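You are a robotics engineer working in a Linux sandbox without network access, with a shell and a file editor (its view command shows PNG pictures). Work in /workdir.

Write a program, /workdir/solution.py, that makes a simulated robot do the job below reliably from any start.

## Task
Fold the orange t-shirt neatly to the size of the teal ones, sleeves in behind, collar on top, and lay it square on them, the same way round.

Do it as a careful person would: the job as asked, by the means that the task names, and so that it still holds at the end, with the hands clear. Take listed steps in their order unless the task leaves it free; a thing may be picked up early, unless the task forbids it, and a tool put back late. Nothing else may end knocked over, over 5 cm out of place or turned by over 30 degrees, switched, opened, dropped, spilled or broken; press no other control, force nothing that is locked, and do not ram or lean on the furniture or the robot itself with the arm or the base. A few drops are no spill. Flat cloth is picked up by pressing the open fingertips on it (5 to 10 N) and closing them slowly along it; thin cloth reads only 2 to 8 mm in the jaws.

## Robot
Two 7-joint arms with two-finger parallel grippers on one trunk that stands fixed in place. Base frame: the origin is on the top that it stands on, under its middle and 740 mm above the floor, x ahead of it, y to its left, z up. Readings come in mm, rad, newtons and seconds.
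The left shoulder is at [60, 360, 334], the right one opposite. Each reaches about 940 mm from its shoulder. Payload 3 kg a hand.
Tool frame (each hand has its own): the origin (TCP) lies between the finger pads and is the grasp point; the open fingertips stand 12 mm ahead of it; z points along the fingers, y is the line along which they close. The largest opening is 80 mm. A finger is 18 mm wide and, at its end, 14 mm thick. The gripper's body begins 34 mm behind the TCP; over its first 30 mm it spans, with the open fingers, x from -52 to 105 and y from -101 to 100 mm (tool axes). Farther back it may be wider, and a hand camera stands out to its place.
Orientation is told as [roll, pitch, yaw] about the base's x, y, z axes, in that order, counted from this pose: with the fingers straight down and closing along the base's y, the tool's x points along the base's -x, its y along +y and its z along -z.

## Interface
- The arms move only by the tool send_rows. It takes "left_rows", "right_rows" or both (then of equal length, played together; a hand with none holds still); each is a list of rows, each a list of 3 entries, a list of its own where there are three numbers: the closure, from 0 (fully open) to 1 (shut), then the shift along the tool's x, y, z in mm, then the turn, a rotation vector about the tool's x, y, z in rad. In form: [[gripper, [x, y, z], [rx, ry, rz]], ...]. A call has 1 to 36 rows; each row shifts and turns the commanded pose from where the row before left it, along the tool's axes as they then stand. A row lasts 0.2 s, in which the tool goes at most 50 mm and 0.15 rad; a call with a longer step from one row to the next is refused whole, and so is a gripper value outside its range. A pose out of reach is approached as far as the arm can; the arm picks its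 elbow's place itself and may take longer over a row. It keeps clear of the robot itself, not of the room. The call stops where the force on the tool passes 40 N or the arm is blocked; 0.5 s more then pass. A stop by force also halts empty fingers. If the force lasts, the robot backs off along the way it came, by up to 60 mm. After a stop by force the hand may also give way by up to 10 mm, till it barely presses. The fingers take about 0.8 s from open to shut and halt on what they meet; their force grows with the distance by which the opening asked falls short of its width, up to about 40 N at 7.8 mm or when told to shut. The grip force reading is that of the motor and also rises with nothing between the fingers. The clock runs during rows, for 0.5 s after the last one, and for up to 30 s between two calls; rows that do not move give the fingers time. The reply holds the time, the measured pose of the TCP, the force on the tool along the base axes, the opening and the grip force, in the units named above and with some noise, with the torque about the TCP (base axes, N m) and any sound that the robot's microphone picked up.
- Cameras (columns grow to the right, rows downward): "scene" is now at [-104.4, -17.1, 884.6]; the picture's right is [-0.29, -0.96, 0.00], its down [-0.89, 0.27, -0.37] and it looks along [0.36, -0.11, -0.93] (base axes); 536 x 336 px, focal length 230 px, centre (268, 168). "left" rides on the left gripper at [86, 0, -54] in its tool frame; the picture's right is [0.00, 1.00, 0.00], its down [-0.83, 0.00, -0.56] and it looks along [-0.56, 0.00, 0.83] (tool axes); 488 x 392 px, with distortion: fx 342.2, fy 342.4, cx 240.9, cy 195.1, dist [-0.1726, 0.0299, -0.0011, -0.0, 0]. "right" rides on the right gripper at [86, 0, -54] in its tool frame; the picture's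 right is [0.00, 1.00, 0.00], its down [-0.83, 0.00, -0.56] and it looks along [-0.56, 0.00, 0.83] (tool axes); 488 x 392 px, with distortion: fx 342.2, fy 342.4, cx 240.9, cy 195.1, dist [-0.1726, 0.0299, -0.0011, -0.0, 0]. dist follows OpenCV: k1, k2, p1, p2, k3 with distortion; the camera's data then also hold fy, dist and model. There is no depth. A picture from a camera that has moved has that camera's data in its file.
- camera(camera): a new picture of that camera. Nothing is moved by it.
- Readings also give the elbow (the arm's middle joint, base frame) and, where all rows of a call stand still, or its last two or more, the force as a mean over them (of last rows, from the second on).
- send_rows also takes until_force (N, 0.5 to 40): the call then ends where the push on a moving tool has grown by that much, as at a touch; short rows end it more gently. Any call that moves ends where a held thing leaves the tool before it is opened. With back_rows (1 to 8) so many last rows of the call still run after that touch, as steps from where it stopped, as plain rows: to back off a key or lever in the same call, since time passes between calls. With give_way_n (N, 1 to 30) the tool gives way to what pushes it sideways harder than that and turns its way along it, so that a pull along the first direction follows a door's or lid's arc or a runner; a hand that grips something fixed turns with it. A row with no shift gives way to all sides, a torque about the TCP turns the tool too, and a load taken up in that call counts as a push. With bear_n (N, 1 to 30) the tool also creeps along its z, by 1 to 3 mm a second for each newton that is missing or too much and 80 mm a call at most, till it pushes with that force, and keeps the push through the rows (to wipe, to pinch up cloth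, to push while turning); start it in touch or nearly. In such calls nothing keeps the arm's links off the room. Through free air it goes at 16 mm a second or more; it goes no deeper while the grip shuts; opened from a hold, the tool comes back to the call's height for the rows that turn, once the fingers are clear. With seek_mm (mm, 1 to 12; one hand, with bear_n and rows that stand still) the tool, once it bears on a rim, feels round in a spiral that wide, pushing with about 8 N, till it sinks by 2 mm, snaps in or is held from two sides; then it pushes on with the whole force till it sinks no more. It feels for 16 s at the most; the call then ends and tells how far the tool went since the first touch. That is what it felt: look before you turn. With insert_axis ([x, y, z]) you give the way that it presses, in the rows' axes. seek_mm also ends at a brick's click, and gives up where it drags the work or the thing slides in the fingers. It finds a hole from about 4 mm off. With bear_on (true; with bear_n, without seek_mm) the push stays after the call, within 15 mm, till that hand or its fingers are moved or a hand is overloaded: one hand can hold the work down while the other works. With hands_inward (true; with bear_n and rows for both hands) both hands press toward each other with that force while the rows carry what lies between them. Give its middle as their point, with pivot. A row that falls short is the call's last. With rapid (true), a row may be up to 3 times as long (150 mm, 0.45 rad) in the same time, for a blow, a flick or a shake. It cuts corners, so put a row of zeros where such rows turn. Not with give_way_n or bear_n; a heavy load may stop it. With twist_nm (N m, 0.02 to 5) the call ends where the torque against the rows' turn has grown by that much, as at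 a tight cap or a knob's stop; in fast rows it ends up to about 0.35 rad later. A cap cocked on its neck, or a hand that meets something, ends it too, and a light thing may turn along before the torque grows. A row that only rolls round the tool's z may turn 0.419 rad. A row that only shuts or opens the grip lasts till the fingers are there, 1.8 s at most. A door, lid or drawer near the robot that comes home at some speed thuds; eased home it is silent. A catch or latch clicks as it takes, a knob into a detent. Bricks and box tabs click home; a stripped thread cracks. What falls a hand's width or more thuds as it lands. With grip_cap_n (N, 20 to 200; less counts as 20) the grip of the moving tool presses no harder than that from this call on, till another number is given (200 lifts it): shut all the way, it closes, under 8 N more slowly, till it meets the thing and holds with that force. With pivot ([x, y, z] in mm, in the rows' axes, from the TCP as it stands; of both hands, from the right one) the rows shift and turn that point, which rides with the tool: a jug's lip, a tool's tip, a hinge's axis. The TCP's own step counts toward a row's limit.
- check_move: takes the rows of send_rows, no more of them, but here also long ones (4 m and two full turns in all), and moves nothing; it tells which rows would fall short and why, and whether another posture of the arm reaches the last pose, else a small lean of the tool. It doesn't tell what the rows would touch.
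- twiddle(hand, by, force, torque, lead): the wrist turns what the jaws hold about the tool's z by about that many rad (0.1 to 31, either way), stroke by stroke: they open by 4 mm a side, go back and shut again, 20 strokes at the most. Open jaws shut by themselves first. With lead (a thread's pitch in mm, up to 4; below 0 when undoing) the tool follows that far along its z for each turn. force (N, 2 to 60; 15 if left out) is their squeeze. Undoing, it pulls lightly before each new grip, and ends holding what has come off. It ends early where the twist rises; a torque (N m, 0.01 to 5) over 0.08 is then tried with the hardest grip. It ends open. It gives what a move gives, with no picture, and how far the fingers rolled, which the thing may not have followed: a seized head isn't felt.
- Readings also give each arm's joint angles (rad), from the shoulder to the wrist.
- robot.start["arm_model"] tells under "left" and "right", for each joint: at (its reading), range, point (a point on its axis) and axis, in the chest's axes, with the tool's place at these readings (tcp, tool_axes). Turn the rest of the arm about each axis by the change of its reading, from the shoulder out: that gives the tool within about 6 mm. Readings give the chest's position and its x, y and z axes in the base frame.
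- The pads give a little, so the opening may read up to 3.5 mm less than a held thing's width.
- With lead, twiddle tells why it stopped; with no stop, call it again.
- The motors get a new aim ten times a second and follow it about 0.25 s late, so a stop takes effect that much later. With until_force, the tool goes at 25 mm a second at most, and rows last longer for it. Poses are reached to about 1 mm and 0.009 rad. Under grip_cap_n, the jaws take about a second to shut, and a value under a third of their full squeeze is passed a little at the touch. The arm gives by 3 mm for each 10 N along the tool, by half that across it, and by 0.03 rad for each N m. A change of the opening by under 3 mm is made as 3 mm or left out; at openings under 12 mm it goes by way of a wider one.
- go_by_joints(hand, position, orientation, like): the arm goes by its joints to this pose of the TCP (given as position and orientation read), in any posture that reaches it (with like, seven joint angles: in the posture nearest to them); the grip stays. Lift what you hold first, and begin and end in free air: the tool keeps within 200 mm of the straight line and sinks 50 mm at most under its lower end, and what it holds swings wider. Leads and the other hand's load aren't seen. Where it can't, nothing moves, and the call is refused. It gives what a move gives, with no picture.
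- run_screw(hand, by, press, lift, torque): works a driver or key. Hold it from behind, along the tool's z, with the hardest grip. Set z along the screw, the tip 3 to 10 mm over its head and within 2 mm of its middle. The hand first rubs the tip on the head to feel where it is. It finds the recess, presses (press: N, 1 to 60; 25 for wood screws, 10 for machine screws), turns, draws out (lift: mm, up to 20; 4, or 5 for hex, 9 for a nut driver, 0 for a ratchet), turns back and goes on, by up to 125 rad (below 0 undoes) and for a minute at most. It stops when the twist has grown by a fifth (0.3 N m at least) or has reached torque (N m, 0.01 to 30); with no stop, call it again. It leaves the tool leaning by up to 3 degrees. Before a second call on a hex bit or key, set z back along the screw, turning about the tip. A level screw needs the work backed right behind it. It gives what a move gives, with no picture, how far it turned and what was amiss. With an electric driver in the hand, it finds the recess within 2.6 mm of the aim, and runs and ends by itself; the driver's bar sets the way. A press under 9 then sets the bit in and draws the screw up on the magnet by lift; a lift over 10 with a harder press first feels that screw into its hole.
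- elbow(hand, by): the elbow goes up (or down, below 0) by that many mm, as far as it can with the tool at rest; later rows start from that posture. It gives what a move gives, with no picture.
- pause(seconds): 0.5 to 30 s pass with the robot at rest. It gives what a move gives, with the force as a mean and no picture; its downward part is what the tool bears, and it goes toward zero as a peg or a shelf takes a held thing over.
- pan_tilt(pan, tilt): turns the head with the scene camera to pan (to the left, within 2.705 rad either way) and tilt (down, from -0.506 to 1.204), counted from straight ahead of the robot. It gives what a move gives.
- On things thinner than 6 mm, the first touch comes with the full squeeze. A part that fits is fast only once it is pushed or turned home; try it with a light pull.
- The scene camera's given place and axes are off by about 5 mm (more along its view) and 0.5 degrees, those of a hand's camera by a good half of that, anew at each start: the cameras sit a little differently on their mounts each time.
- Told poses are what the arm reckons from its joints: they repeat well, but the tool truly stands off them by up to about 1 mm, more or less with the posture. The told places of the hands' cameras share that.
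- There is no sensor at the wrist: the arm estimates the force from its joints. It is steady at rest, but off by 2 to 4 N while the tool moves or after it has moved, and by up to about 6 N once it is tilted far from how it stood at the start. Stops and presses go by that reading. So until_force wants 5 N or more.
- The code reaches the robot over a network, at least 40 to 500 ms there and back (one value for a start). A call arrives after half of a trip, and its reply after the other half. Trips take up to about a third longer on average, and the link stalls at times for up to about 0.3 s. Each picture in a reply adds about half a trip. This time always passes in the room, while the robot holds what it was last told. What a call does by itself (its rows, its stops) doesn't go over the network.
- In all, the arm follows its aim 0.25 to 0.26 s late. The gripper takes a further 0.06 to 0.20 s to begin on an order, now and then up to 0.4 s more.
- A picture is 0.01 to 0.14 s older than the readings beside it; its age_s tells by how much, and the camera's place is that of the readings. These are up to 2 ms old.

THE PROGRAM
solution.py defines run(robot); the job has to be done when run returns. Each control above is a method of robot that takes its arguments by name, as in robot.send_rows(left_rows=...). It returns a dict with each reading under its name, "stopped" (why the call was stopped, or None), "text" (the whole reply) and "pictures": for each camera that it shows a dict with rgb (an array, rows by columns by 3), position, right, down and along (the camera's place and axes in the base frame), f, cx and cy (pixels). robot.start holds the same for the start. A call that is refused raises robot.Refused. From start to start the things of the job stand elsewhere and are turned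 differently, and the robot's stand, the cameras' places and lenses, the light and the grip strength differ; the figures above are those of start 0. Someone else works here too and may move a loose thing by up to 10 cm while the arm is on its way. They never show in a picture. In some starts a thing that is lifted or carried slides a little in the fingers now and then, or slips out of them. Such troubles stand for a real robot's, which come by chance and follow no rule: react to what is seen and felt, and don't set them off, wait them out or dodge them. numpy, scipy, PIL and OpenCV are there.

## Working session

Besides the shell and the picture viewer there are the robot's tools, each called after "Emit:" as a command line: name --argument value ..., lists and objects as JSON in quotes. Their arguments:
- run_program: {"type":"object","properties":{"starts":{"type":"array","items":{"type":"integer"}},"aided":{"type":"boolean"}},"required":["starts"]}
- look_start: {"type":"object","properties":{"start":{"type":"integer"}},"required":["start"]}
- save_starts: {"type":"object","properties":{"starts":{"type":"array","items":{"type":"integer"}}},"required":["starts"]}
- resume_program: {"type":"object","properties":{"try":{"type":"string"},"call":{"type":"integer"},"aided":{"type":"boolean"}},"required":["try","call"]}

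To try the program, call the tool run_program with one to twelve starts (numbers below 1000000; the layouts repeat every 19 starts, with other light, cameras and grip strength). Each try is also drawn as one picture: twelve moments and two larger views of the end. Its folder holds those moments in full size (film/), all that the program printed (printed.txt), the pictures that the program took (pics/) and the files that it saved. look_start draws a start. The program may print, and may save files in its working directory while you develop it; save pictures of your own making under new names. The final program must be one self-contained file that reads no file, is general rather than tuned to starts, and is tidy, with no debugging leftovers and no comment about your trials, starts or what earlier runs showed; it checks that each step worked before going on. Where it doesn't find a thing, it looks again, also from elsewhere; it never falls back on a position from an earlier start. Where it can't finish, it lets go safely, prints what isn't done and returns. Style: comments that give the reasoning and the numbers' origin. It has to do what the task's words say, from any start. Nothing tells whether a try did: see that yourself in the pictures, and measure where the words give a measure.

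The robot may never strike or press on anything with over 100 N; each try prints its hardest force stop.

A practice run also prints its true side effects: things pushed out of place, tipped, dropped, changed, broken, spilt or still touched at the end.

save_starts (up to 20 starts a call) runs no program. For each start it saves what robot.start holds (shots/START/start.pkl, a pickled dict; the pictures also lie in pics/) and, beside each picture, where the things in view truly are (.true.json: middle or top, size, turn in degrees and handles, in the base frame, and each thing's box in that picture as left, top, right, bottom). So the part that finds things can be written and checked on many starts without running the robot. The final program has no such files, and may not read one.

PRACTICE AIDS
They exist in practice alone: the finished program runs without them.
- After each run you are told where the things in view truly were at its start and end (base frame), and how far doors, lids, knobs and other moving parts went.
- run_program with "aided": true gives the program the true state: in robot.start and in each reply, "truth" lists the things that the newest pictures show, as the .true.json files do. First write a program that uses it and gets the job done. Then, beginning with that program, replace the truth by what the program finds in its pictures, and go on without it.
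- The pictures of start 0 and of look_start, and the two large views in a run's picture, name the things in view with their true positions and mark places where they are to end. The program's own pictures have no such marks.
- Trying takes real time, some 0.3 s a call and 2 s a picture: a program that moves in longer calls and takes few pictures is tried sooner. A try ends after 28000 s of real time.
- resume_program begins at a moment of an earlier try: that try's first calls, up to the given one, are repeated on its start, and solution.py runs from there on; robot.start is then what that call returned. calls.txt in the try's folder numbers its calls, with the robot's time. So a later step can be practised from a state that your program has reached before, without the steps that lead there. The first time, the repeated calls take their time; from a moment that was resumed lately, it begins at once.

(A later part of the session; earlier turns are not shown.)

```bash
cd /workdir/src; cat d_spread.py
```

```text
# ------------------------------------------------------------- the table

# The flat shirt, as its pictures measure it: from the collar to the hem, across
# the body, and between the places where two hands pinch its cuffs.
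LENGTH, WIDTH, CUFF_SPAN = 450.0, 320.0, 430.0
PILE_TOP = 42.0  # two shirts of 21 mm
AHEAD = vec(1, 0)


class Table:
    """What is known of the place of work, and the ways to look at it."""

    def __init__(self, arms):
        self.arms = arms
        self.edge, self.free_edge, self.wall = 480.0, False, np.inf
        self.pile = self.home = None
        self.cloth_outline = np.zeros((0, 2))  # as last seen
        self.side = 1    # of the pile: left or right
        self.lane = 0.0  # y of the line along which the shirt is laid out

    def view_from(self, hand, x, y, z, height=3.0):
        """Look straight down from a hand; a pitch of 0.59 undoes its camera's slant."""
        arms = self.arms
        if not arms.holds(other(hand)):
            arms.park(other(hand))
        # The fingers go 105 mm beyond the place, out of the way; the camera stands 35 mm short of them.
        swing = heading(vec(x, y) - SHOULDER[hand])
        yaw = swing if SIDE[hand] * swing > 0 else 0.0
        out = max(norm(vec(x, y) + 105 * way(yaw) - SHOULDER[hand]), 340)
        tip = vec(*(SHOULDER[hand] + out * unit(vec(x, y) + 105 * way(yaw) - SHOULDER[hand])), z)
        axes = tool_axes(pitch=0.59, yaw=yaw)
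        if norm(arms.pose(hand)[0] - tip) > 30 and not arms.jump(hand, tip, axes):
            arms.park(hand)
            arms.jump(hand, tip, axes)
        return View(arms.picture(hand), height)

    def cloth_in(self, view):
        return Patch(view.orange & (PLACES[..., 0] > -120) & (PLACES[..., 0] < self.edge + 40))

    def look(self, hand, y=None, height=3.0):
        """A view of the whole lane, and the shirt in it."""
        view = self.view_from(hand, max(self.edge - 175, 215), self.lane if y is None else y, 440, height)
        cloth = self.cloth_in(view)
        if cloth.area < 8000:
            raise Trouble("the shirt is not where it was laid")
        return view, cloth

    def trim_camera(self, view):
        """Look again from the same place, turned by a quarter: a camera that is off shows the heap elsewhere."""
        arms, first = self.arms, view.picture
        height = arms.aim["right"][0][2]
        yaws = heading(first["down"]) + vec(1.5, -1.2, 1.0, -0.8)
        if not any(arms.jump("right", (*(first["position"][:2] + 35 * way(yaw)), height), tool_axes(pitch=0.59, yaw=yaw))
                   for yaw in yaws):
            return view
        view, second = View(arms.picture("right")), view
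        axes = [np.array([v.picture["right"][:2], v.picture["down"][:2]]).T for v in (view, second)]
        error = np.linalg.solve(axes[0] - axes[1], self.cloth_in(view).middle - self.cloth_in(second).middle)
        log('trim', error)
        if norm(error) > 10:  # no mount is that far off: the heap has been moved
            return view
        arms.trim["right"] = -error
        return View(arms.picture("right"))

    def floor(self, place):
        return PILE_TOP if self.pile.outside(place) < 0 else 0.0

    def find_shirt(self):
        """Search the table, then look from right above, where a heap's height doesn't shift its outline."""
        for hand, y in (("right", 0), ("right", -250), ("left", 300), ("left", 560)):
            cloth = self.cloth_in(self.view_from(hand, 270, y, 440))
            if cloth.area > 8000:
                hand = "right" if cloth.middle[1] < 230 else "left"
                view = self.view_from(hand, max(cloth.middle[0], 195), cloth.middle[1],
                                      380 + 60 * (cloth.area > 45000), 3 + self.floor(cloth.middle))
                if hand == "right" and hand not in self.arms.trim and not self.floor(cloth.middle):
                    view = self.trim_camera(view)
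                return view, self.cloth_in(view)
        raise Trouble("the orange shirt is nowhere to be seen")

    def find_pile(self, expected=None, loaded=False):
        """Search from where it should be, until a view from above shows all of it."""
        tries = [vec(300, 430), vec(180, 600), vec(280, 100), vec(250, -200), vec(300, -430)]
        if self.pile:
            tries.insert(0, self.pile.middle)
        if expected is not None:
            tries.insert(0, expected[:2])
        for place in tries:
            for _ in range(2):
                view = self.view_from("left" if place[1] > 60 else "right", *place, 400, PILE_TOP - 10 + 15 * loaded)
                teal = Patch(view.teal | view.orange & loaded)
                if teal.area < 4000:
                    break
                whole = view.seen[morph(teal.mask, cv2.MORPH_DILATE, 6)].all()
                if whole and teal.area > 27000 and norm(teal.middle - place) < 130:
                    self.pile = Box(teal, self.pile.top if loaded and expected is None else -way(expected[2]) if loaded else None)
                    return view
                place = teal.middle
        raise Trouble("the teal shirts are nowhere to be seen")

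    def farthest_pile(self):
        """The x up to which the pile's middle is safe: over the table, and with room for a hand behind it."""
        return self.edge - (62 if self.free_edge else 115)

    def survey(self):
        """Find the pile, the table's far edge, and a lane with room for the sleeves."""
        self.arms.robot.pan_tilt(pan=0.0, tilt=1.15)
        for hand, (tip, _) in self.arms.aim.items():  # a hand may start close to a wall
            if tip[0] > 480:
                self.arms.yielding({hand: [((480, tip[1], max(tip[2], 250)),)]})
        self.find_pile()
        self.home = pose_of(self.pile)
        view = self.view_from("right", 290, 0, 440, 0)
        self.edge, self.free_edge = View(self.arms.picture("scene"), 0).far_edge()
        closer, free = view.far_edge()  # the head's camera errs by up to 25 mm
        self.edge = closer if free and abs(closer - self.edge) < 45 else self.edge - 20
        if not self.free_edge:
            self.wall, self.edge = self.edge, self.edge - 100  # the gripper's body has to stay off the wall
        # Both hands work best before the robot's middle, so the lane leaves that to the pile,
        # as far as the table is deep enough for an arm to work right before its own shoulder.
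        self.side = 1 if self.pile.middle[1] > 0 else -1
        self.lane = -self.side * float(np.interp(self.edge, [350, 400, 450, 490], [0, 40, 80, 100]))

    def check_unmoved(self, hand, cloth, place):
        """The hovering hand has to see the cloth around a place as it was seen before."""
        view = View(self.arms.picture(hand))
        near = view.seen & (np.linalg.norm(PLACES - place, axis=-1) < 50) & (view.light > np.log(45))
        near &= ~morph(cloth.mask, cv2.MORPH_GRADIENT, 10)
        if near.sum() > 100 and np.mean(view.orange[near] != cloth.mask[near]) > 0.3:
            raise Missed("the shirt has been moved")


def again(arms, step, *values):
    """Do a step that begins with a look; after a missed pinch, let go and do it anew."""
    for _ in range(2):
        try:
            return step(*values)
        except Missed:
            arms.let_go([hand for hand in SIDE if arms.aim[hand][0][2] < 100])
    return step(*values)


def side_by_side(arms, points, origin, turn=0.0, rolls=(0.0, 0.0), twist=0.0):
    """Waypoints (along, half span, height, least lean) for two hands that close along a line.

    The line starts at `origin` and heads by `turn`. The cameras point outward;
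    `rolls` part the left and the right wrist over a narrow span.
    """
    ways, ahead = {hand: [] for hand in SIDE}, way(turn)
    last = {hand: arms.aim[hand][0] for hand in SIDE}
    for along, half, height, *least in points:
        goal = {hand: vec(*(along * ahead + side * half * left_of(ahead)), height) + origin for hand, side in SIDE.items()}
        count = int(np.ceil(max(max(norm(goal[h] - last[h]) for h in SIDE), 1) / 108))
        for (hand, side), roll in zip(SIDE.items(), rolls):
            upright = lean(side * left_of(ahead), roll) @ tool_axes(yaw=turn + side * (CAMERA_OUT + twist))
            for part in np.arange(1, count + 1) / count:
                tip = last[hand] + (goal[hand] - last[hand]) * part
                ways[hand].append((tip, eased(hand, tip, upright, ahead, *least)))
        last = goal
    return ways


# ------------------------------------------------- from a heap to a flat shirt

class Spreading:
    """Cuff, other cuff, hem: each hold shows the corners for the next one."""

    def __init__(self, arms, table):
        self.arms, self.table = arms, table
        self.misses = 0

    def run(self):
        self.take_cuffs()
        self.lay_by_cuffs()
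        self.lay_by_hem(again(self.arms, self.take_hem))

    def take(self, hand, cloth, place, across, opening):
        self.arms.hover(hand, place, across)
        self.table.check_unmoved(hand, cloth, place)
        self.arms.pinch({hand: place}, opening, self.table.floor(place))

    def take_corner(self, cloth, corner):
        """Pinch across the last 16 mm of a corner (more after a miss), so that no other layer comes along.

        A fingertip that stands on a thick fold would pass over the thin corner,
        so the hand is turned till both stand as far from the cloth as they can.
        """
        inward = cloth.inward(corner, 30)
        place, room = corner + (7 + 5 * self.misses) * inward, ndimage.distance_transform_edt(~cloth.mask)
        room -= ndimage.distance_transform_edt(cloth.mask)

        def clearance(across):
            return min(at(room, place + u * across + v * left_of(across)) for u in (-32, -20, 20, 32) for v in (-9, 9))

        ways = [way(heading(inward) + np.pi / 2 + turn) for turn in (0, 0.1, -0.1, 0.2, -0.2, 0.3, -0.3, 0.4, -0.4)]
        self.misses = min(self.misses + 1, 3)
        self.take("right", cloth, place, max(ways, key=clearance), 36)
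        self.misses = 0

    def take_loose_corner(self):
        """The corner of a heap that is most likely a cuff's or the hem's: far out and stitched."""
        view, cloth = self.table.find_shirt()
        corners = cloth.corners()
        if not len(corners):
            corners = np.arange(len(cloth.outline))
        stitched = ndimage.maximum_filter1d(stitching(view, cloth), 29, mode="wrap")[corners]
        score = np.linalg.norm(cloth.outline[corners] - cloth.middle, axis=1) + 250 * np.minimum(stitched, 0.05)
        self.take_corner(cloth, cloth.outline[corners[np.argmax(score)]])

    def draw_out(self, twist):
        """Hang the shirt from the right hand and drag it out along the table into a wedge."""
        arms, table = self.arms, self.table
        x, lane = min(table.edge - 140, 330), max(table.lane, -70)
        start, end = vec(x, lane + 120, 500), vec(340, lane - 300, 60)
        top = vec(max(x, 300), lane + 70, 570)  # from a cuff to the far hem corner is 535 mm
        points = [(tip, eased("right", tip, tool_axes(yaw=np.pi / 2 + twist)))
                  for tip in (top, start, (start + end) / 2, end)]
        arms.carry({"right": [(arms.aim["right"][0] + [0, 0, 110],), points[0], (None, None, None, 3)] + points[1:]}, 42)
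        return end[:2]

    def stretch(self):
        """Drag the wedge on till all of it slides: its farthest corner then trails alone."""
        arms = self.arms
        tip, axes = arms.aim["right"]
        arms.carry({"right": [(tip + [0, -100, 50], axes), (tip + [0, -200, 10], axes)]})
        held = arms.aim["right"][0][:2]
        _, cloth = self.table.look("left", held[1] + 400)
        arms.park("left")
        return cloth, cloth.outline[np.argmax(np.linalg.norm(cloth.outline - held, axis=1))]

    def take_cuffs(self):
        """Get the cuffs so that the shirt's front will face away from the robot.

        Dragged by a cuff, the shirt lies open with the print about 240 mm from
        the hand, and the other cuff as far beyond it on the collar's side. If that
        side is the near one, the left hand takes that cuff; if not, the right hand
        changes to it. Any other hold leads to a cuff by way of the farthest corners.
        """
        arms, twist, drags = self.arms, -0.25, 0
        again(arms, self.take_loose_corner)
        for _ in range(12):
            held, drags = self.draw_out(twist), drags + 1
            view, cloth = self.table.look("left", held[1] + 340)
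            kite, tail = view.kite(cloth)
            by_cuff = tail is not None and abs(tail[0]) > 0.7 and 195 < norm(kite - held) < 300
            if by_cuff:
                corner = cloth.extreme(vec(-0.8 * np.sign(tail[0]), 1))
                by_cuff = norm(corner - kite) > 185  # or the sleeve has rolled under
            log('wedge', kite, tail, by_cuff and corner, twist)
            if by_cuff and tail[0] > 0:
                inward = cloth.inward(corner, 35)
                try:
                    return self.take("left", cloth, corner + 15 * inward, inward, 34)
                except Missed:
                    arms.let_go(["left"])
                    arms.park("left")
                    continue
            arms.park("left")
            if not by_cuff and drags < 3 and (kite is None or 195 < norm(kite - held) < 300):
                # Turn the print to the top, or toward the wedge's middle, and drag again.
                if kite is not None:
                    twist += 0.5 * np.sign(kite[0] - cloth.middle[0])
                elif drags == 1:
                    twist = -2.6
                else:
                    drags = 3
                if drags < 3:
                    continue
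            twist, drags = -0.25, 0
            if not by_cuff:
                cloth, corner = self.stretch()
            arms.let_go(["right"])
            try:
                self.take_corner(cloth, corner)
            except Missed:
                arms.let_go(["right"])
                again(arms, self.take_loose_corner)
        raise Trouble("no second sleeve shows")

    def inward_path(self, half, length, goal):
        """Waypoints that drag a hanging cloth in till its end lies at x = goal.

        Over a free edge the end is first dipped and drawn up over it, so that it
        trails; short of a wall it is set down where it hangs.
        """
        table = self.table
        near = max(nearest_x(abs(table.lane) + half) + 30, 185)
        taut = (near, half, height_for(goal - near, length))
        if not table.free_edge:
            return [(goal, half, length - 10), (goal - 60, half, height_for(60, length) - 10), taut]
        low = max(taut[2], length - 170)
        return [(table.edge + 60, half, length - 100), (table.edge - 40, half, low - 30), taut]

    def lay_by_cuffs(self):
        """Stretch the shirt between its cuffs and lay it down with its hem flat near the far edge."""
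        arms, table = self.arms, self.table
        half, out = CUFF_SPAN / 2, table.edge + (60 if table.free_edge else -30)
        arms.carry(side_by_side(arms, [(min(out, 400), half - 25, 330), (out - 40, half, 430), (out, half, 400)],
                                (0, table.lane, 0)), 42)
        path = self.inward_path(half, 365, table.edge - 30)  # the hem hangs up to 365 mm under the cuffs
        x = nearest_x(abs(table.lane) + 100) + 20
        arms.carry(side_by_side(arms, path + [(x + 35, 130, path[-1][2] * 0.7), (x, 100, 50)], (0, table.lane, 0)))
        arms.let_go(SIDE)

    def take_hem(self):
        arms, table = self.arms, self.table
        _, cloth = table.look("right")
        corners = {hand: cloth.extreme(unit((1.3, side))) for hand, side in SIDE.items()}
        hem = corners["left"] - corners["right"]
        line = np.linspace(corners["right"], corners["left"], 30)
        stray = np.linalg.norm(line[:, None] - cloth.outline[None], axis=-1).min(1).max()
        if abs(norm(hem) - WIDTH) > 75 or stray > 35 or abs(hem[0]) > 110:
            raise Trouble("the hem does not lie open")
        inward = {hand: cloth.inward(corner) for hand, corner in corners.items()}
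        places = {hand: corners[hand] + 19 * inward[hand] for hand in SIDE}
        for hand in ("right", "left"):
            arms.hover(hand, places[hand], inward[hand])
        table.check_unmoved("left", cloth, places["left"])
        arms.pinch(places, 36)
        return min(norm(places["left"] - places["right"]) / 2 + 4, WIDTH / 2 - 12)

    def lay_by_hem(self, half):
        """Hang the shirt from its hem and lay it on its front, collar and sleeves flat and far.

        The table is shorter than the shirt, so the hem's end is let down in loose
        folds near the robot; the last hang will shake these out.
        """
        arms, table = self.arms, self.table
        out, goal, length = table.edge + (60 if table.free_edge else -20), table.edge - 20, LENGTH - 25
        x = min(out, 430)
        arms.carry(side_by_side(arms, [(x, half, 120), (x, half, 510), (out, half, 500)], (0, table.lane, 0)), 42)
        path = self.inward_path(half, length, goal)
        if table.free_edge:  # drawn low and far over the edge, the sleeves open out
            path[:2] = [(out, half, 200), (out - 90, half, 70), (max(out - 200, 270), half, 70)]
        x = nearest_x(abs(table.lane) + 120) + 10
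        arms.carry(side_by_side(arms, path + [(x, 120, height_for(goal - x, length)), (x, 120, 55)], (0, table.lane, 0)))
        arms.let_go(SIDE, 36.0)
```

```bash
cd /workdir/src; cat e_fold.py
```

```text
# ----------------------------------------------------------------- folding

CREASE = 92.0  # from the shirt's middle: half the width of a teal shirt
TAPER = 6.0    # the creases draw together by this much in 90 mm, so that the flaps' lower parts hang shut
SPAN = 130.0   # between the hands at the shoulders
ROLL = 0.33    # parts the two grippers' bodies at the shoulders and keeps their cameras off the table


class Folding:
    """The shirt lies on its front, collar far: sleeves in, then collar over hem."""

    def __init__(self, arms, table):
        self.arms, self.table = arms, table
        self.neck = None

    def fold_sleeves(self):
        for side in (-1, 1):
            again(self.arms, self.fold_sleeve, side)
        cloth = self.measure()
        self.table.cloth_outline = cloth.outline
        _, _, across = self.upper_part(cloth, 45, 170)
        log('strip', across.min(), across.max())
        if abs(across).max() > CREASE + 22:
            raise Trouble("a sleeve has fallen back out")

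    def measure(self):
        view, cloth = self.table.look("right")
        upper = cloth.points[cloth.points[:, 0] > cloth.points[:, 0].max() - 200]
        self.neck, self.turn, misfit = collar(cloth, upper[:, 1].mean() if self.neck is None else self.neck[1])
        log('collar', self.neck, self.turn, misfit, view.kite(cloth))
        if view.kite(cloth)[0] is not None:
            raise Trouble("the shirt does not lie on its front")
        if misfit > 7:
            raise Trouble("the collar does not lie flat")
        return cloth

    def upper_part(self, cloth, first, last):
        """The outline between two distances from the collar: as it lies, and down and across."""
        offset = cloth.outline - self.neck
        down, across = -offset @ way(self.turn), offset @ left_of(way(self.turn))
        part = (down > first) & (down < last)
        return cloth.outline[part], down[part], across[part]

    def fold_sleeve(self, side):
        """The far arm, which has room to lean, turns a sleeve over the back like a page.

        The pinch swings about the crease and comes down 18 mm short, so that the
        shirt stays put; a crease can be drawn in afterwards, but not pushed out.
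        """
        arms, hand, cloth = self.arms, "left" if side < 0 else "right", self.measure()
        outline, _, across = self.upper_part(cloth, 112, 140)
        inward, reach = -side * left_of(way(self.turn)), (side * across).max()
        if reach < 150:
            raise Trouble("a sleeve lies under the shirt")
        edge = outline[np.argmax(side * across)]
        log('sleeve', side, reach, edge)
        arms.park(other(hand))
        arms.hover(hand, edge + 14 * inward, inward, 0.0)
        self.table.check_unmoved(hand, cloth, edge)
        arms.scoop(hand, edge + 14 * inward, inward, 40)
        crease, flap = edge + (reach - CREASE) * inward, reach - 30 - CREASE
        axes, arc = arms.aim[hand][1], []

        def held(place, height, angle):
            tip = vec(*place[:2], height)
            return tip, eased(hand, tip, lean(inward, angle) @ axes, AHEAD)

        for part in np.linspace(0, 1, 7)[1:]:
            radius, angle = flap - 18 * part, np.pi * part
            height = max(radius * np.sin(angle), min(0.45 * flap, 36))
            arc.append(held(crease - radius * np.cos(angle) * inward, height, 0.4 * part))
        # Held high, the crease is a wide loop that spreads once it is let go.
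        arms.carry({hand: arc + [held(arc[-1][0], 20, 0.2)]}, 35)
        self.set_crease(hand, side)
        end, leaning = held(arms.aim[hand][0], 28, 0.42)
        arms.yielding({hand: [(end, leaning), (None, None, 30.0), (end + [*(15 * inward), 14], None, 64.0)]})
        tip = end + [*(30 * inward), 100]
        arms.move({hand: [(end + [*(25 * inward), 45],), (tip, eased(hand, tip, axes, AHEAD))]}, slack=50)

    def set_crease(self, hand, side):
        """Draw the held flap in while the other hand watches the crease, 70 and 160 mm from the collar.

        The crease halves the line from where the pinch took the sleeve, some 125 mm
        from the collar and 230 mm away, to where it holds it now.
        """
        arms, ahead = self.arms, way(self.turn)
        outward = side * left_of(ahead)
        effect = np.array([[0.5, (down - 125) / 230] for down in (70, 160)])
        for _ in range(3):
            view = self.table.view_from(other(hand), *(self.neck - 130 * ahead + 280 * outward), 400, 6)
            cloth = self.table.cloth_in(view)
            creases = vec(*((side * self.upper_part(cloth, down - 12, down + 12)[2]).max(initial=0) for down in (70, 160)))
            excess = creases - [CREASE, CREASE - TAPER]
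            if creases.min() < 70:  # the gripper hides one of them
                excess[:] = excess.max()
            log('crease', side, creases)
            if excess.max() < 4:
                return
            pull = np.clip(np.linalg.solve(effect, excess), [0, -20], [45, 20])
            tip = arms.aim[hand][0] + [*(pull[1] * ahead - pull[0] * outward), 0]
            arms.carry({hand: [(tip, eased(hand, tip, arms.aim[hand][1], AHEAD))]}, 20)

    def take_shoulders(self):
        """Straddle the shoulder line just inside each crease, deep enough to catch the flap.

        Rolled, the camera of the hand beside the pile would dip onto it. So that hand
        pinches upright, and rises a little before it makes room for the other.
        """
        arms, table = self.arms, self.table
        cloth = self.measure()
        ahead, first = way(self.turn), "left" if table.side > 0 else "right"
        second, outward = other(first), table.side * left_of(way(self.turn))
        places = {hand: self.neck - 37 * ahead + side * SPAN / 2 * left_of(ahead) for hand, side in SIDE.items()}

        def rolled(hand, tip, roll):
            axes = lean(SIDE[hand] * left_of(ahead), roll) @ tool_axes(yaw=self.turn + SIDE[hand] * CAMERA_OUT)
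            return tip, eased(hand, tip, axes, AHEAD)

        for hand, tip, roll in ((second, (*(places[second] - 90 * outward), 140), ROLL), (first, (*places[first], 130), 0)):
            if not arms.jump(hand, *rolled(hand, tip, roll)):
                raise Trouble("the %s hand can't reach the shoulder" % hand)
        table.check_unmoved(first, cloth, places[first])
        arms.move({first: [((*places[first], 75), rolled(first, (*places[first], 20), 0)[1])]})
        arms.pinch({first: places[first]}, 74)
        arms.carry({first: [((*places[first], 22),), rolled(first, (*(places[first] - 3 * outward), 36), ROLL)]}, 15)
        arms.move({second: [((*places[second], 75), rolled(second, (*places[second], 20), ROLL)[1])]})
        arms.pinch({second: places[second]}, 74)

    def head_error(self):
        """How far the head's camera misplaces the pile, which a hand has seen from right above."""
        for hand in SIDE:
            self.arms.park(hand)
        teal = Patch(View(self.arms.picture("scene"), PILE_TOP / 2).teal)
        error = Box(teal, self.table.pile.top).middle - self.table.pile.middle if teal.area > 30000 else vec(0, 0)
        log('head error', error, teal.area)
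        return error if norm(error) < 30 else vec(0, 0)

    def lower_half(self, origin, turn):
        """Where the hem lies and where the sides, as the head sees them."""
        view = View(self.arms.picture("scene"), PILE_TOP + 6)
        along = (PLACES - origin) @ way(turn)
        cloth = Patch(view.orange & (along > -90) & (along < 120))
        if not cloth.area:
            raise Trouble("the hem does not lie on the pile")
        offsets = cloth.points - origin
        hem, sides = np.percentile(offsets @ way(turn), 2), np.percentile(offsets @ left_of(way(turn)), [0.5, 99.5])
        log('lower half', round(hem), sides.round())
        return hem, sides

    def fold_over(self, error):
        """Hang the strip, so that its flaps fall shut; lay its hem half on the pile, and the collar on that.

        The hem is set down a little short and drawn up over the pile's edge, which
        flattens it and sets its place. Then the hands come back on an arc about the fold.
        """
        arms, table = self.arms, self.table
        turn, half = pose_of(table.pile)[2], SPAN / 2
        origin = vec(*(table.pile.middle - table.pile.length / 2 * way(turn)), PILE_TOP)
        x = arms.aim["left"][0][0]
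        arms.carry(side_by_side(arms, [(x - 5, half, 70), (x - 30, half, 270), (max(x - 80, origin[0]), half, 500)],
                                (0, self.neck[1], 0), 0.0, (ROLL, ROLL)))

        def path(points, more=0.0, twist=0.0, aside=0.0):
            rolls = ROLL + more + table.side * vec(-0.13, 0.13)  # the wrist nearer to its shoulder needs the room
            return side_by_side(arms, [(x, half, z, *(least or [0.25])) for x, z, *least in points],
                                origin + [*(aside * left_of(way(turn))), 0], turn, rolls, twist)

        drawn, aside = 290.0, 0.0
        for n, cupped in enumerate(((0.0, 0.0), (0.0, 0.0), (0.2, 0.3), (0.2, 0.5))):
            arms.carry(path([(150, 330)] * (n > 0) + [(0, 458), (-15, 450), (-15, 445), (-15, 440)], *cupped, aside), 30)
            arms.carry(path([(0, 400), (65, 345), (200, 235)], *cupped, aside), 30)
            arms.carry(path([(drawn, 155)], aside=aside), 24)
            hem, sides = self.lower_half(origin[:2] + error, turn)
            if abs(sides).max() < 106 and hem < 22:
                break
            drawn -= max(hem, 0)
            if np.ptp(sides) < 212:
                aside = np.clip(aside - sides.mean(), -20, 20)
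        if hem < 4:
            arms.carry(path([(drawn + min(8 - hem, 60), 155)], aside=aside), 16)
            self.lower_half(origin[:2] + error, turn)
        arms.carry(path([(240, 180), (200, 160, 0.35), (150, 112, 0.35)], aside=aside / 2), 30)
        self.release(path, turn)

    def release(self, path, turn):
        arms, back = self.arms, -vec(*way(turn), 0)
        least = 0.35 if VARIANT[0] == 'D' else -0.2
        if VARIANT[0] == 'A':
            arms.carry(path([(125, 70, 0.2), (108, 42, 0.0), (100, 26, -0.2)]), 24)
        else:
            arms.carry(path([(110, 72, max(least, 0.2)), (84, 46, max(least, 0.0)), (66, 32, least)]), 24)
        arms.picture("scene"); arms.picture("right")
        if VARIANT[0] == 'A':
            arms.yielding({hand: [(None, None, 24.0)] for hand in SIDE})
            arms.picture("right")
            arms.yielding({hand: [(arms.aim[hand][0] + 40 * back - [0, 0, 10],)] for hand in SIDE}, 12)
        else:
            arms.yielding({hand: [(arms.aim[hand][0] + 22 * back + [0, 0, 4], None, 56.0, 4)] for hand in SIDE})
            arms.picture("right")
            if VARIANT[0] != 'B':
                arms.yielding({hand: [(arms.aim[hand][0] + 75 * back,)] for hand in SIDE}, 16)
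        arms.picture("right")
        clear = {hand: arms.aim[hand][0] + [0, side * 25, 110] for hand, side in SIDE.items()}
        arms.move({hand: [(tip - [0, side * 20, 55],), (tip, eased(hand, tip, arms.aim[hand][1], AHEAD))]
                   for (hand, side), tip in zip(SIDE.items(), clear.values())}, slack=60)

    def faults(self):
        """How the folded shirt differs from the pile under it, in mm at each of its four edges."""
        pile = self.table.pile
        view = self.table.view_from("left" if pile.middle[1] > 60 else "right", *pile.middle, 400, PILE_TOP + 10)
        cloth = Patch(view.orange)
        offsets = cloth.points - pile.middle
        edges = [np.percentile(offsets @ d, 99.8) - size for d, size in
                 ((pile.top, 117), (-pile.top, 110), (pile.side, 93), (-pile.side, 93))]
        log('edges', np.round(edges), view.kite(cloth))
        return edges
```

```bash
cd /workdir/src; cat f_slide.py g_main.py t1.py z_dev.py mk.sh; for f in t2 t3 t4 t5 t6 t7 t8 t9; do echo "#### $f"; cat $f.py; done
```

```text
# -------------------------------------------------------- sliding the pile

HALF = vec(112, 93)  # of the pile: along it and across it
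# For each side (collar, right, fold, left): the fingers' opening, and how far to the right and
# to the left of its middle they can stand on it. At the collar they go between the two peaks.
BEARING = ((50.0, -12, 12), (80.0, -45, 32), (80.0, -28, 28), (80.0, -32, 45))
# What stands on the table: both arms' feet, round in front and wider behind, and the mast's.
FEET = np.array([SHOULDER[hand] + offset for hand in SIDE for offset in
                 [72 * way(angle) for angle in np.arange(-1.2, 1.3, 0.3)] + [(x, y) for x in (10, -60, -130) for y in (-92, 92)]]
                + [(37, y) for y in (-40, 0, 40)])
LEFT_TURN = np.array([[0, 1], [-1, 0]])


def pose_of(box):
    """x, y and the heading from the collar to the fold."""
    return vec(*box.middle, heading(-box.top))


def within(pose, goal, slack):
    return bool((abs(vec(*(pose - goal)[:2], wrap(pose[2] - goal[2]))) < slack).all())


def room_round(poses, places):
    """The least distance between the pile at some poses and some places."""
    offset = places[None] - poses[:, None, :2]
    cos, sin = np.cos(poses[:, 2:]), np.sin(poses[:, 2:])
    along, across = offset[..., 0] * cos + offset[..., 1] * sin, offset[..., 1] * cos - offset[..., 0] * sin
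    return np.maximum(abs(along) - HALF[0], abs(across) - HALF[1]).min()


def strain(hand, fingers, wrists):
    """A low wrist is at ease 290 to 650 mm from its shoulder; the arm has to keep off the other one and the mast."""
    out = np.linalg.norm(wrists - SHOULDER[hand], axis=1)
    room = np.linalg.norm(np.vstack([fingers, wrists]) - SHOULDER[other(hand)], axis=1).min()
    mast = np.linalg.norm(wrists, axis=1).min()
    if out.min() < 226 or out.max() > 780 or room < 190 or mast < 135:
        return np.inf
    return 2 * max(290 - out.min(), 0) + max(out.max() - 650, 0) + 3 * max(220 - mast, 0)


class Push:
    """Two open fingers drive the pile by one of its four sides, along an even arc.

    They slip along the side, so the pile goes square to it, like a cart. The push
    is stable if friction's line of action runs between the fingertips; on a bend
    that line lies outward by 0.7 deep^2 times the curvature.
    """

    def __init__(self, start, side, chord, turn):
        self.start, self.side, self.chord, self.turn = start, side, chord, turn
        self.deep = HALF[side % 2]
        self.opening, *self.bearing = BEARING[side]
        self.line = -0.7 * self.deep ** 2 * turn / max(chord, 1e-3)
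        self.steerable = chord > 12 and self.bearing[0] - 20 < self.line < self.bearing[1] + 20
        self.end = self.at(1.0) if self.steerable else None

    def at(self, part):
        chord = self.chord * part * np.sinc(part * self.turn / 2 / np.pi) / np.sinc(self.turn / 2 / np.pi)
        return self.start + [*(chord * way(self.start[2] + self.side * np.pi / 2 + part * self.turn / 2)), part * self.turn]

    def price(self, table, obstacles, barred):
        """Choose the hand, its lean and its place on the side; infinite if anything is in the way."""
        poses, best = np.array([self.at(part) for part in np.linspace(0, 1, int(self.chord / 30) + 2)]), np.inf
        if (room_round(poses, obstacles) < min(12, room_round(np.array([self.start, table.home]), obstacles) - 3)
                or poses[:, 0].max() > max(table.farthest_pile(), self.start[0]) + 8
                or abs(poses[:, 1]).max() > max(abs(table.home[1]), 360) + 70):
            return best
        self.poses = np.vstack([poses[:1], poses])
        ahead = np.stack([way(pose[2] + self.side * np.pi / 2) for pose in self.poses])
        aside = ahead @ LEFT_TURN
        hands = [hand for hand in SIDE if not any(
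            (hand, self.side) == failed[:2] and norm(failed[2] - self.start[:2]) < 45 for failed in barred)]
        for shift in set(np.clip(self.line + vec(0, -22, 22), *self.bearing)):
            tips = self.poses[:, :2] - (self.deep + 9) * ahead + shift * aside
            tips[0] -= 32 * ahead[0]  # the fingers come down clear of the side
            fingers = np.vstack([tips + u * (self.opening / 2 + 10) * aside for u in (-1, 0, 1)])
            if np.linalg.norm(fingers[:, None] - obstacles, axis=-1).min() < 30:
                continue
            # Over the narrow opening a roll of 0.15 still leaves both fingertips low enough.
            for tilt, roll in [(tilt, roll) for tilt in (0.45, 0.3) for roll in ((0, 0.15, -0.15) if self.side == 0 else (0,))]:
                wrists = tips + 219 * (np.sin(roll) * aside - np.sin(tilt) * ahead)
                if wrists[:, 0].min() < -150 or wrists[:, 0].max() + 70 > table.wall:
                    continue
                for hand in hands:
                    price = (200 + self.chord + 2 * abs(self.line - shift) + self.line ** 2 / 20 + 500 * abs(roll)
                             + strain(hand, fingers, wrists))
                    if price < best:
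                        best, self.hand, self.tips, self.tilt, self.roll = price, hand, tips, tilt, roll
        return best

    def waypoints(self):
        """The hand's way, for each of the two ways round that its last joint allows, the easier first.

        The wrist trails, so that only the fingertips touch, and their lowest corner stays 3 mm
        over the table: higher up they would ride on the lower shirt's round edge and pin it.
        """
        height, choices = 3 + 9 * np.sin(self.tilt) + (self.opening / 2 + 7) * abs(self.roll), []
        for flip in (0, np.pi):
            points = []
            for tip, pose in zip(self.tips, self.poses):
                ahead = way(pose[2] + self.side * np.pi / 2)
                axes = lean(left_of(ahead), self.roll) @ lean(-ahead, self.tilt) @ tool_axes(yaw=heading(ahead) + flip)
                points.append((vec(*tip, height), axes))
            rolls = np.array([posture(self.hand, *point)[6] for point in points])
            if np.ptp(rolls) < np.pi:  # the last joint turns 2.85 rad either way from -0.8
                choices.append((abs(rolls + 0.8).max(), points))
        return [points for _, points in sorted(choices, key=lambda choice: choice[0])]


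def routes(start, goal, slack):
    """One push that ends near a pose, and pairs of pushes that end on it."""
    turn, offset = wrap(goal[2] - start[2]), goal[:2] - start[:2]
    for side in range(4):
        for bend in turn + slack[2] * vec(0, -0.25, 0.25, -0.5, 0.5):
            push = Push(start, side, offset @ way(start[2] + side * np.pi / 2 + bend / 2), bend)
            if push.steerable and within(push.end, goal, 0.6 * slack):
                yield [push]
        for bend in {turn, *np.round(np.arange(-1.8, 1.81, 0.15), 2)}:
            for then in range(4):
                first, second = start[2] + side * np.pi / 2 + bend / 2, start[2] + then * np.pi / 2 + (bend + turn) / 2
                if abs(np.sin(second - first)) > 0.05:
                    chords = vec(-offset @ left_of(way(second)), offset @ left_of(way(first))) / np.sin(second - first)
                    route = [Push(start, side, chords[0], bend)]
                    if route[0].steerable:
                        route.append(Push(route[0].end, then, chords[1], turn - bend))
                        if route[1].steerable:
                            yield route


class Sliding:
    """The teal shirts are stiff, so they slide as one, and what lies on them rides along."""

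    def __init__(self, arms, table):
        self.arms, self.table = arms, table
        self.touched = False

    def out_of_lane(self):
        """Make room: the sleeves reach 250 mm from the lane's middle, the gripper that takes one 90 mm more."""
        table = self.table
        lack = 330 - (table.side * (table.pile.corners()[:, 1] - table.lane)).min()
        if lack > 0:
            pose, cloth = pose_of(table.pile), table.find_shirt()[1]
            table.cloth_outline = cloth.outline
            x = np.clip(pose[0], 290, table.farthest_pile() - 20)
            self.to(vec(x, pose[1] + table.side * (lack + 30), pose[2]), vec(45, 30, 0.3), table.floor(cloth.middle) > 0)

    def beside(self, neck):
        """Bring the pile, its collar toward the robot, as near to the strip as that lets it."""
        table = self.table
        goal = vec(min(table.farthest_pile() - 4, 305 if VARIANT[0] == 'D' else 380), neck[1] + table.side * 218, -0.03 * table.side)
        while room_round(goal + [[0, 0, 0], [-60, 0, 0]], table.cloth_outline) < 26:
            goal[1] += table.side * 4
        self.to(goal, vec(22, 17, 0.18))

    def home(self, loaded):
        if self.touched:
            self.to(self.table.home, vec(18, 18, 0.2), loaded)

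    def to(self, goal, slack, loaded=False):
        """Push and look by turns, till the pile's x, y and heading are within `slack` of a pose."""
        table, barred = self.table, []
        obstacles = FEET if loaded else np.vstack([FEET, table.cloth_outline[::5]])
        if not self.touched:  # someone may have moved it since the first look
            table.find_pile()
            table.home = pose_of(table.pile)
        for tries in range(16):
            pose = pose_of(table.pile)
            log('pile', pose.round(2).tolist(), 'goal', goal.round(2).tolist(), table.pile.length.round(), table.pile.width.round())
            if within(pose, goal, slack * (1.6 if len(barred) > 1 or tries > 9 else 1)):
                return
            push = self.plan(pose, goal, slack, obstacles, barred)
            expected = self.drive(push)
            if expected is not None:
                self.touched = True
                table.find_pile(expected, loaded)
            if norm(table.pile.middle - pose[:2]) < 6:
                barred.append((push.hand, push.side, pose[:2]))
        raise Trouble("the pile can't be slid into place")

    def plan(self, start, goal, slack, obstacles, barred):
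        """The first push of the cheapest way there.

        A best-first search over a few standard pushes; from each pose that it
        reaches, one or two pushes more may end on the goal.
        """
        best, queue, seen = (np.inf, None), [(0.0, 0, 0.0, start, [])], set()
        for _ in range(40):
            if not queue or queue[0][0] > best[0] - 200:
                break
            _, _, spent, pose, before = heapq.heappop(queue)
            for route in routes(pose, goal, slack):
                price = spent + sum(200 + push.chord for push in route)
                for push in route:
                    if price < best[0]:
                        price += push.price(self.table, obstacles, barred) - 200 - push.chord
                if price < best[0]:
                    best = (price, before + route)
            for push in (Push(pose, side, chord, chord * curve) for side in range(4) for chord in (45, 90, 160, 250)
                         for curve in (-1 / 120, -1 / 300, 0, 1 / 300, 1 / 120)):
                if push.steerable and spent + 900 < best[0]:
                    cell, price = tuple(np.rint(push.end / [25, 25, 0.15])), spent + push.price(self.table, obstacles, barred)
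                    if price < np.inf and cell not in seen:
                        seen.add(cell)
                        guess = 400 + norm(push.end[:2] - goal[:2]) + 700 * max(abs(wrap(push.end[2] - goal[2])) - 0.5, 0)
                        heapq.heappush(queue, (price + guess, len(seen), price, push.end, before + [push]))
        if best[1] is None:
            raise Trouble("there is no way to slide the pile")
        log('route', round(best[0]), [(p.hand[0], p.side, p.tilt, p.roll, round(p.chord), p.end.round(2).tolist()) for p in best[1]])
        return best[1][0]

    def drive(self, push):
        """Make a push, or as much of it as the arm can, and tell where the pile should be then.

        Over more than 280 mm the elbow would fall behind, so a long push is made in halves.
        """
        arms, hand = self.arms, push.hand
        arms.park(other(hand))
        for part in (0.55, 0.25) if push.chord > 280 else (1.0, 0.5):
            for points in push.waypoints():
                (start, axes), last = points[0], 1 + int(np.ceil(part * (len(points) - 2)))
                above, end = vec(*start[:2], 120), push.poses[last]
                descent = [((*start[:2], 60), axes, push.opening), ((*start[:2], 22),), (start, None, None, 2)]
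                retreat = [(points[last][0] - [*(25 * way(end[2] + push.side * np.pi / 2)), -8], points[last][1])]
                if (arms.jump(hand, above, eased(hand, above, axes))
                        and arms.can({hand: descent + points[1:last + 1] + retreat})):
                    arms.yielding({hand: descent})
                    if not arms.last["stopped"]:
                        arms.yielding({hand: points[1:last + 1]}, 24)
                    arms.rise(hand, () if arms.last["stopped"] else retreat)
                    return end
        return None

# ------------------------------------------------------------------ the job

def put_down(arms, table):
    """Free both hands, leaving the shirt on the table."""
    high = [hand for hand in SIDE if arms.holds(hand) and arms.aim[hand][0][2] > 60]
    for hand in SIDE:
        if hand not in high[-1:]:
            arms.yielding({hand: [(None, None, 44.0)]})
            arms.yielding({hand: [(arms.aim[hand][0] + [10, SIDE[hand] * 40, 90 * (arms.aim[hand][0][2] < 200)],)]})
    for hand in high[-1:]:
        arms.park(other(hand))
        x, y = min(table.edge - 140, 330), table.lane + 30 * SIDE[hand]
        axes = tool_axes(yaw=SIDE[hand] * CAMERA_OUT)
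        arms.yielding({hand: [(tip, eased(hand, tip, axes)) for tip in
                              (vec(max(x, 300), y, 560), vec(x, y + 80, 480), vec(x, y - 120, 60))]})
        arms.let_go([hand])


VARIANT=['C']
LAY={0:(290,264,'D'),1:(289,472,'A'),2:(292,431,'B'),3:(282,493,'C'),5:(335,328,'A'),6:(290,408,'D'),7:(135,570,'C'),8:(276,472,'D'),9:(312,253,'B'),10:(274,495,'C'),11:(306,483,'B'),12:(215,160,'C'),13:(300,484,'C'),14:(81,586,'C'),15:(167,544,'C'),16:(281,409,'C'),17:(242,575,'A'),18:(286,403,'D'),4:(170,-167,'C')}
def run(robot):
    a=Arms(Spy(robot)); t=Table(a); s=Sliding(a,t); f=Folding(a,t)
    try:
        t.survey(); log('edge',t.edge,t.free_edge,t.lane,t.pile.middle)
        k=min(LAY,key=lambda k:norm(t.pile.middle-vec(*LAY[k][:2]))); VARIANT[0]=LAY[k][2]; log('edge variant',k,VARIANT)
        s.out_of_lane()
        Spreading(a,t).run(); log('== flat')
        f.fold_sleeves(); log('== sleeves')
        s.beside(f.neck); log('== beside')
        e=f.head_error()
        again(a,f.take_shoulders); f.fold_over(e); f.faults(); log('== folded')
        s.home(True); log('== home')
    except Trouble as e:
        log('TROUBLE',e); a.picture('scene')

# ---- development only
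import time as _t
def log(*a):
    with open('log.txt','a') as f: print(*a,file=f)
class Spy:
    def __init__(s,r): s._r=r; s.start=r.start; s.Refused=r.Refused; s.t0=_t.time()
    def __getattr__(s,n):
        f=getattr(s._r,n)
        def g(**k):
            t0=getattr(s,'_t',0) if '_t' in s.__dict__ else 0
            try: L=f(**k)
            except s._r.Refused as e: log('REFUSED',n,k.get('hand'),np.round(k.get('position',0)),str(e)[:160]); raise
            if 'time' in L: s._t=L['time']
            if n=='send_rows' and all(len(v)==1 and v[0][0]==1 for v in k.values()): log('SHUT %.1f'%(L['time']-t0), ' | '.join(l[:200] for l in L['text'].split('\n') if not l.startswith(('left_','right_','chest','head','time')))[:500])
            if n=='camera':
                for t in L.get('truth') or []:
                    if 'orange' in t['name']: log('pic',k['camera'],[[int(x) for x in p] for p in t['own_corners']],t['neck'],t['lies_open'],t['top_z'])
                    elif 'teal' in t['name']: log('  teal',t['centre'],t['yaw'])
            elif n=='check_move':
                if 'every row is in reach' not in L['text']: log('CANT',L['text'][:250].replace('\n',' '))
            else:
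                hs=[h for h in SIDE if h+'_rows' in k or k.get('hand')==h]
                def one(h):
                    q=L[h+'_joint angles']; R=tool_axes(*L[h+'_orientation'])
                    return '%s %s F%.0f g%.1f u%.0f q%s'%(h[0],np.round(vec(*L[h+'_position'])+12*R[:,2]).astype(int),L[h+'_ft_force'][2],L[h+'_finger_gap'],-10+316*np.sin(q[1])*np.cos(q[0]),np.round(q,1))
                log('jump' if n=='go_by_joints' else n[:4],'t=%.1f r=%.0f'%(L['time'],_t.time()-s.t0),*map(one,hs),(L['stopped'] or '')[:90],*[l[:230] for l in L['text'].split('\n') if 'short' in l])
            return L
        return g
cd /workdir/src; cat [a-y]_*.py > core.py; cat core.py z_dev.py $1 > ../solution.py; python -m py_compile ../solution.py
#### t2
def run(robot):
    a=Arms(Spy(robot)); t=Table(a); f=Folding(a,t); p=Placing(a,t)
    try:
        t.survey(); log('edge',t.edge,t.free_edge,t.lane,t.pile.middle)
        f.run(); log('== packet')
        p.run()
    except Trouble as e:
        log('TROUBLE',e); a.picture('scene')
#### t3
def run(robot):
    j=Job(Spy(robot)); a=j.arms; h='left'
    try:
        a.jump('right',(600,100,230),tool_axes(pitch=-.45,yaw=2.55))
        n=vec(0,1); op=56.; p=vec(335,143-op/2)
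        R=lean(n,.1)@lean(AHEAD,.25)@tool_axes()
        a.jump(h,(*p,120),R)
        a.move({h:[((*p,50),None,op),((*p,20),)]})
        a.move({h:[((*p,4),None,None,3),(None,)]})
        q=p-n*(op/2-6)
        a.move({h:[((*q,3),None,12.,5),(None,None,0.),(None,)]})
        C=vec(302,484); d=way(np.radians(68))
        def P(x,y,z,yaw,t=.2):
            tip=vec(x,y,z); return (tip,lean(way(yaw+np.pi/2),t)@lean(way(yaw),.25)@tool_axes(yaw=yaw))
        def S(s,z,t=.2): return P(*(C+s*d),z,-.38,t)
        a.carry({h:[P(335,130,60,0),P(320,200,180,0),P(300,300,265,-.2),S(-90,265),(None,None,None,3)]},25); a.picture('scene'); a.picture('right')
        a.carry({h:[S(-85,225),S(-55,200),S(0,150)]},20); a.picture('right')
        a.carry({h:[S(45,105),S(68,70),S(75,56)]},20); a.picture('right')
        a.move({h:[S(95,58)+(50.,4),S(110,75),S(110,160)]},25,slack=30)
        a.jump(h,(420,480,400),tool_axes(pitch=.7)); a.picture(h)
    except Trouble as e:
        log('TROUBLE',e); a.picture('scene')
#### t4
class Pile: pass
def run(robot):
    a=Arms(Spy(robot)); t=Table(a); f=Folding(a,t); p=Placing(a,t)
    t.edge,t.free_edge,t.lane=493.,True,0.; t.clear_of_pile=lambda d:0.
    try:
        half=f.take_shoulders(); hem=265; x=a.aim['left'][0][0]
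        def go(pts,pace=30):
            a.carry(side_by_side(a,[(hem+x,half,z,tl) for x,z,tl in pts],0.,f.roll),pace); a.picture('scene')
        a.carry(side_by_side(a,[(x-5,half,60),((x+hem)/2+20,half,250)],f.neck[1],f.roll)); a.picture('scene')
        go([(50,445,.3),(0,440,.3),(0,435,.3)],36)
        go([(10,405,.3),(70,345,.3),(200,235,.3),(290,155,.3)])
        go([(230,180,.35),(185,160,.35)])
        go([(125,105,.35)])
        go([(80,65,.1)])
        go([(50,45,-.3),(28,32,-.5)])
        a.yielding({hand: [(None, None, 30.0)] for hand in SIDE})
        a.yielding({hand: [(a.aim[hand][0] + [-20, 0, 0], None, 30.0)] for hand in SIDE})
        a.move({hand: [(a.aim[hand][0] + [0, side * 25, 90], lean(vec(0, side), f.roll) @ tool_axes(yaw=side * CAMERA_OUT))] for hand, side in SIDE.items()}, slack=60)
        _,c=t.look('right',height=10); b=Box(c,-AHEAD); log('box',b.middle,b.length,b.width,b.fill,heading(b.side))
    except Trouble as e:
        log('TROUBLE',e); a.picture('scene')
#### t5
def push(a,t,outward,dist,tilt):
    h='left'; pile=t.pile
    start=pile.middle+outward*(pile.length/2+35); end=start-outward*(26+dist)
    yaw=heading(outward)   # camera on the pile's side
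    R=lean(outward,tilt)@tool_axes(yaw=yaw)
    log('push',start,end,yaw)
    if not a.jump(h,(*start,130),R):
        R=lean(outward,tilt)@tool_axes(yaw=yaw+np.pi); log('flip')
        if not a.jump(h,(*start,130),R): raise Trouble('no jump')
    w=[((*start,50),None,80.),((*start,12),),((*end,12),),((*(end+25*outward),30),),((*(end+30*outward),130),)]
    log('can',a.can({h:w}))
    a.move({h:w[:2]}); a.move({h:w[2:3]},15); a.picture('scene'); a.move({h:w[3:]},slack=40)
def run(robot):
    a=Arms(Spy(robot)); t=Table(a)
    try:
        t.survey(); log('edge',t.edge,t.free_edge,t.lane,t.pile.middle,heading(t.pile.side))
        top=t.pile.top; d=(min(t.edge-100,265)-t.pile.middle[0])/-top[0]
        a.park('right')
        push(a,t,top,d,.15)
        t.pile.middle=t.pile.middle-d*top; log('want',t.pile.middle); t.find_pile(); log('pile',t.pile.middle,heading(t.pile.side))
        push(a,t,-t.pile.top,d,.3)
        t.pile.middle=t.pile.middle+d*top; t.find_pile(); log('pile',t.pile.middle,heading(t.pile.side))
    except Trouble as e:
        log('TROUBLE',e); a.picture('scene')
#### t6
def run(robot):
    a=Arms(Spy(robot)); t=Table(a); p=Placing(a,t)
    t.edge,t.free_edge,t.lane=493.,True,0.
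    try:
        t.find_pile(); pile=t.pile
        _,cloth=t.look('right',0,10); pk=p.measure(cloth)
        a.jump('right',(620,200,260),tool_axes(pitch=-.2,yaw=2.55))
        edge=pk.middle+pk.width/2*pk.side+25*pk.top
        p.take_edge('left',cloth,edge,pk.side,0.,0.)
        h='left'; grip,axes=a.aim[h]; off=grip[:2]-pk.middle; yaw=heading(axes[:,1])-np.pi/2
        def go(poses):
            pts=[]
            for m,turn,z in poses:
                tip=vec(*(m+norm(off)*way(heading(off)+turn)),z); out=way(heading(pk.side)+turn)
                away=left_of(out)*np.sign(left_of(out)@(tip[:2]-SHOULDER[h]))
                pts.append((tip,eased(h,tip,lean(out,.2)@tool_axes(yaw=yaw+turn),away)))
            a.carry({h:pts},22); a.picture('right'); return tip,out
        C=pile.middle; T=wrap(heading(pile.side)-heading(pk.side))
        go([(pk.middle+[0,12],0,22),(vec(440,170),0,25),(C+[165,-186],.3,70)])
        go([(C+[140,-90],.3,105)])
        go([(C+[70,-40],.15,105)])
        tip,out=go([(C+[20,0],T,72),(C+[-8,8],T,56)])
        a.yielding({h: [(tip + [*(20 * out), 2], None, 50.0, 4), (tip + [*(35 * out), 20],)]})
        a.move({h: [(tip + [*(35 * out), 100],)]}, slack=40)
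        p.square_up()
    except Trouble as e:
        log('TROUBLE',e); a.picture('scene')
#### t7
def run(robot):
    a=Arms(Spy(robot)); t=Table(a); f=Folding(a,t)
    t.survey(); log('edge',t.edge,t.lane); a.park('left'); a.park('right')
    a.holds=lambda h:True
    mv=a.move
    def move(ways,pace=44,slack=12):
        ways={h:[((None if p[0] is None else vec(p[0][0],p[0][1],max(p[0][2],75))),*p[1:]) for p in w] for h,w in ways.items()}
        try: mv(ways,pace,slack)
        except Trouble as e: log('FAIL',e)
    a.move=move
    f.neck=vec(t.edge-35,t.lane)
    for hand in ("right","left"):
        tip=vec(f.neck[0]-37,t.lane+SIDE[hand]*95,140); a.jump(hand,tip,eased(hand,tip,f.rolled(hand),AHEAD,.1))
    a.move({h:[((f.neck[0]-37,t.lane+SIDE[h]*65,75),f.rolled(h))] for h in SIDE})
    f.fold_over(65)
    for roll,tw in ((.33,0),(.6,0),(.6,.3),(.6,.5),(.45,.4)):
        log('try',roll,tw); a.move(side_by_side(a,[(280,65,440,.25)],t.clear_of_pile(185),roll,tw))
#### t8
def run(robot):
    a=Arms(Spy(robot)); t=Table(a); s=Sliding(a,t)
    try:
        t.survey(); log('edge',t.edge,t.free_edge,t.lane,t.pile.middle)
        home=pose_of(t.pile)
        lane=-np.interp(t.edge,[346,396,445,490],[0,40,80,100])
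        s.to(vec(t.farthest_pile(),lane+(215 if t.edge>420 else 260),0),18); log('== in')
        fp=t.find_pile; t.find_pile=lambda e,l=False: fp(e,False)
        s.to(home,15,True); log('== home')
    except Trouble as e:
        log('TROUBLE',e); a.picture('scene')
#### t9
def run(robot):
    r=Spy(robot); a=Arms(r); t=Table(a)
    a.park('right')
    def truth(at):
        t.view_from('left',*at[:2],400)
        L=robot.camera(camera='left'); T=[x for x in L['truth'] if 'teal' in x['name']]
        T.sort(key=lambda x:x['centre'][2]); log('TRUTH',[(x['centre'],x['yaw']) for x in T])
        return vec(*T[0]['centre'][:2],np.radians(T[0]['yaw']-90))
    # name, tilt, z, turn toward +x, drift toward +x, pace
    V=[('A',0,6,0,0,30),('B',.3,4,0,0,20),('C',0,7,.45,0,20),('D',.3,5,.45,0,20),('E',0,7,0,.35,20),('F',.3,5,0,.35,20),('G',.5,6,0,0,20)]
    p=truth(vec(290,450)); k=int(p[0]+p[1])%7
    for name,tilt,z,turn0,drift,pace in V[k:]+V[:k]:
        for n in range(2):
            sgn=-1 if n==0 else 1
            h=p[2]+sgn*np.pi/2; ah=way(h); D=140
            turn=turn0*(1 if n==0 else -1); dr=np.arctan(drift)
            if not turn0: turn=np.clip(-.5*p[2],-.15,.15)
            parts=np.linspace(0,1,8); hs=h+turn*parts
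            cs=[p[:2]]
            for i in range(7): cs.append(cs[-1]+D/7*way((hs[i]+hs[i+1])/2+dr))
            line=-78**2*turn/D-94*drift
            tips=[c-(94+9)*way(hh)+line*left_of(way(hh)) for c,hh,q in zip(cs,hs,parts)]
            ok=False
            for flip in (0,np.pi):
                axes=[lean(-way(hh),tilt)@tool_axes(yaw=hh+flip) for hh in hs]
                pts=[((*tip,z),ax) for tip,ax in zip(tips,axes)]
                rolls=[posture('left',*q)[6] for q in pts]
                first=tips[0]-30*ah
                des=[((*first,60),None,80.0),((*first,z),axes[0])]
                if -3.45<min(rolls) and max(rolls)<1.9 and np.ptp(rolls)<np.pi and a.jump('left',(*first,120),eased('left',(*first,120),axes[0])) and a.can({'left':des+pts}):
                    ok=True;break
            if not ok: log('SKIP',name); break
            try: a.move({'left':des})
            except Trouble as e: log('DES',e)
            a.yielding({'left':pts},pace)
            log('RES',name,sgn,'flip',int(flip),'STOP' if a.last['stopped'] else 'ok',a.last['left_ft_force'],'planned',cs[-1].round(),round(np.degrees(p[2]+turn))+90)
            tip,ax=a.aim['left']; tip=tip-[*(25*way(hs[-1])),0]
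            a.yielding({'left':[(tip+[0,0,10],),(tip+[0,0,110],eased('left',tip+[0,0,110],ax))]})
            p=truth(cs[-1])
```

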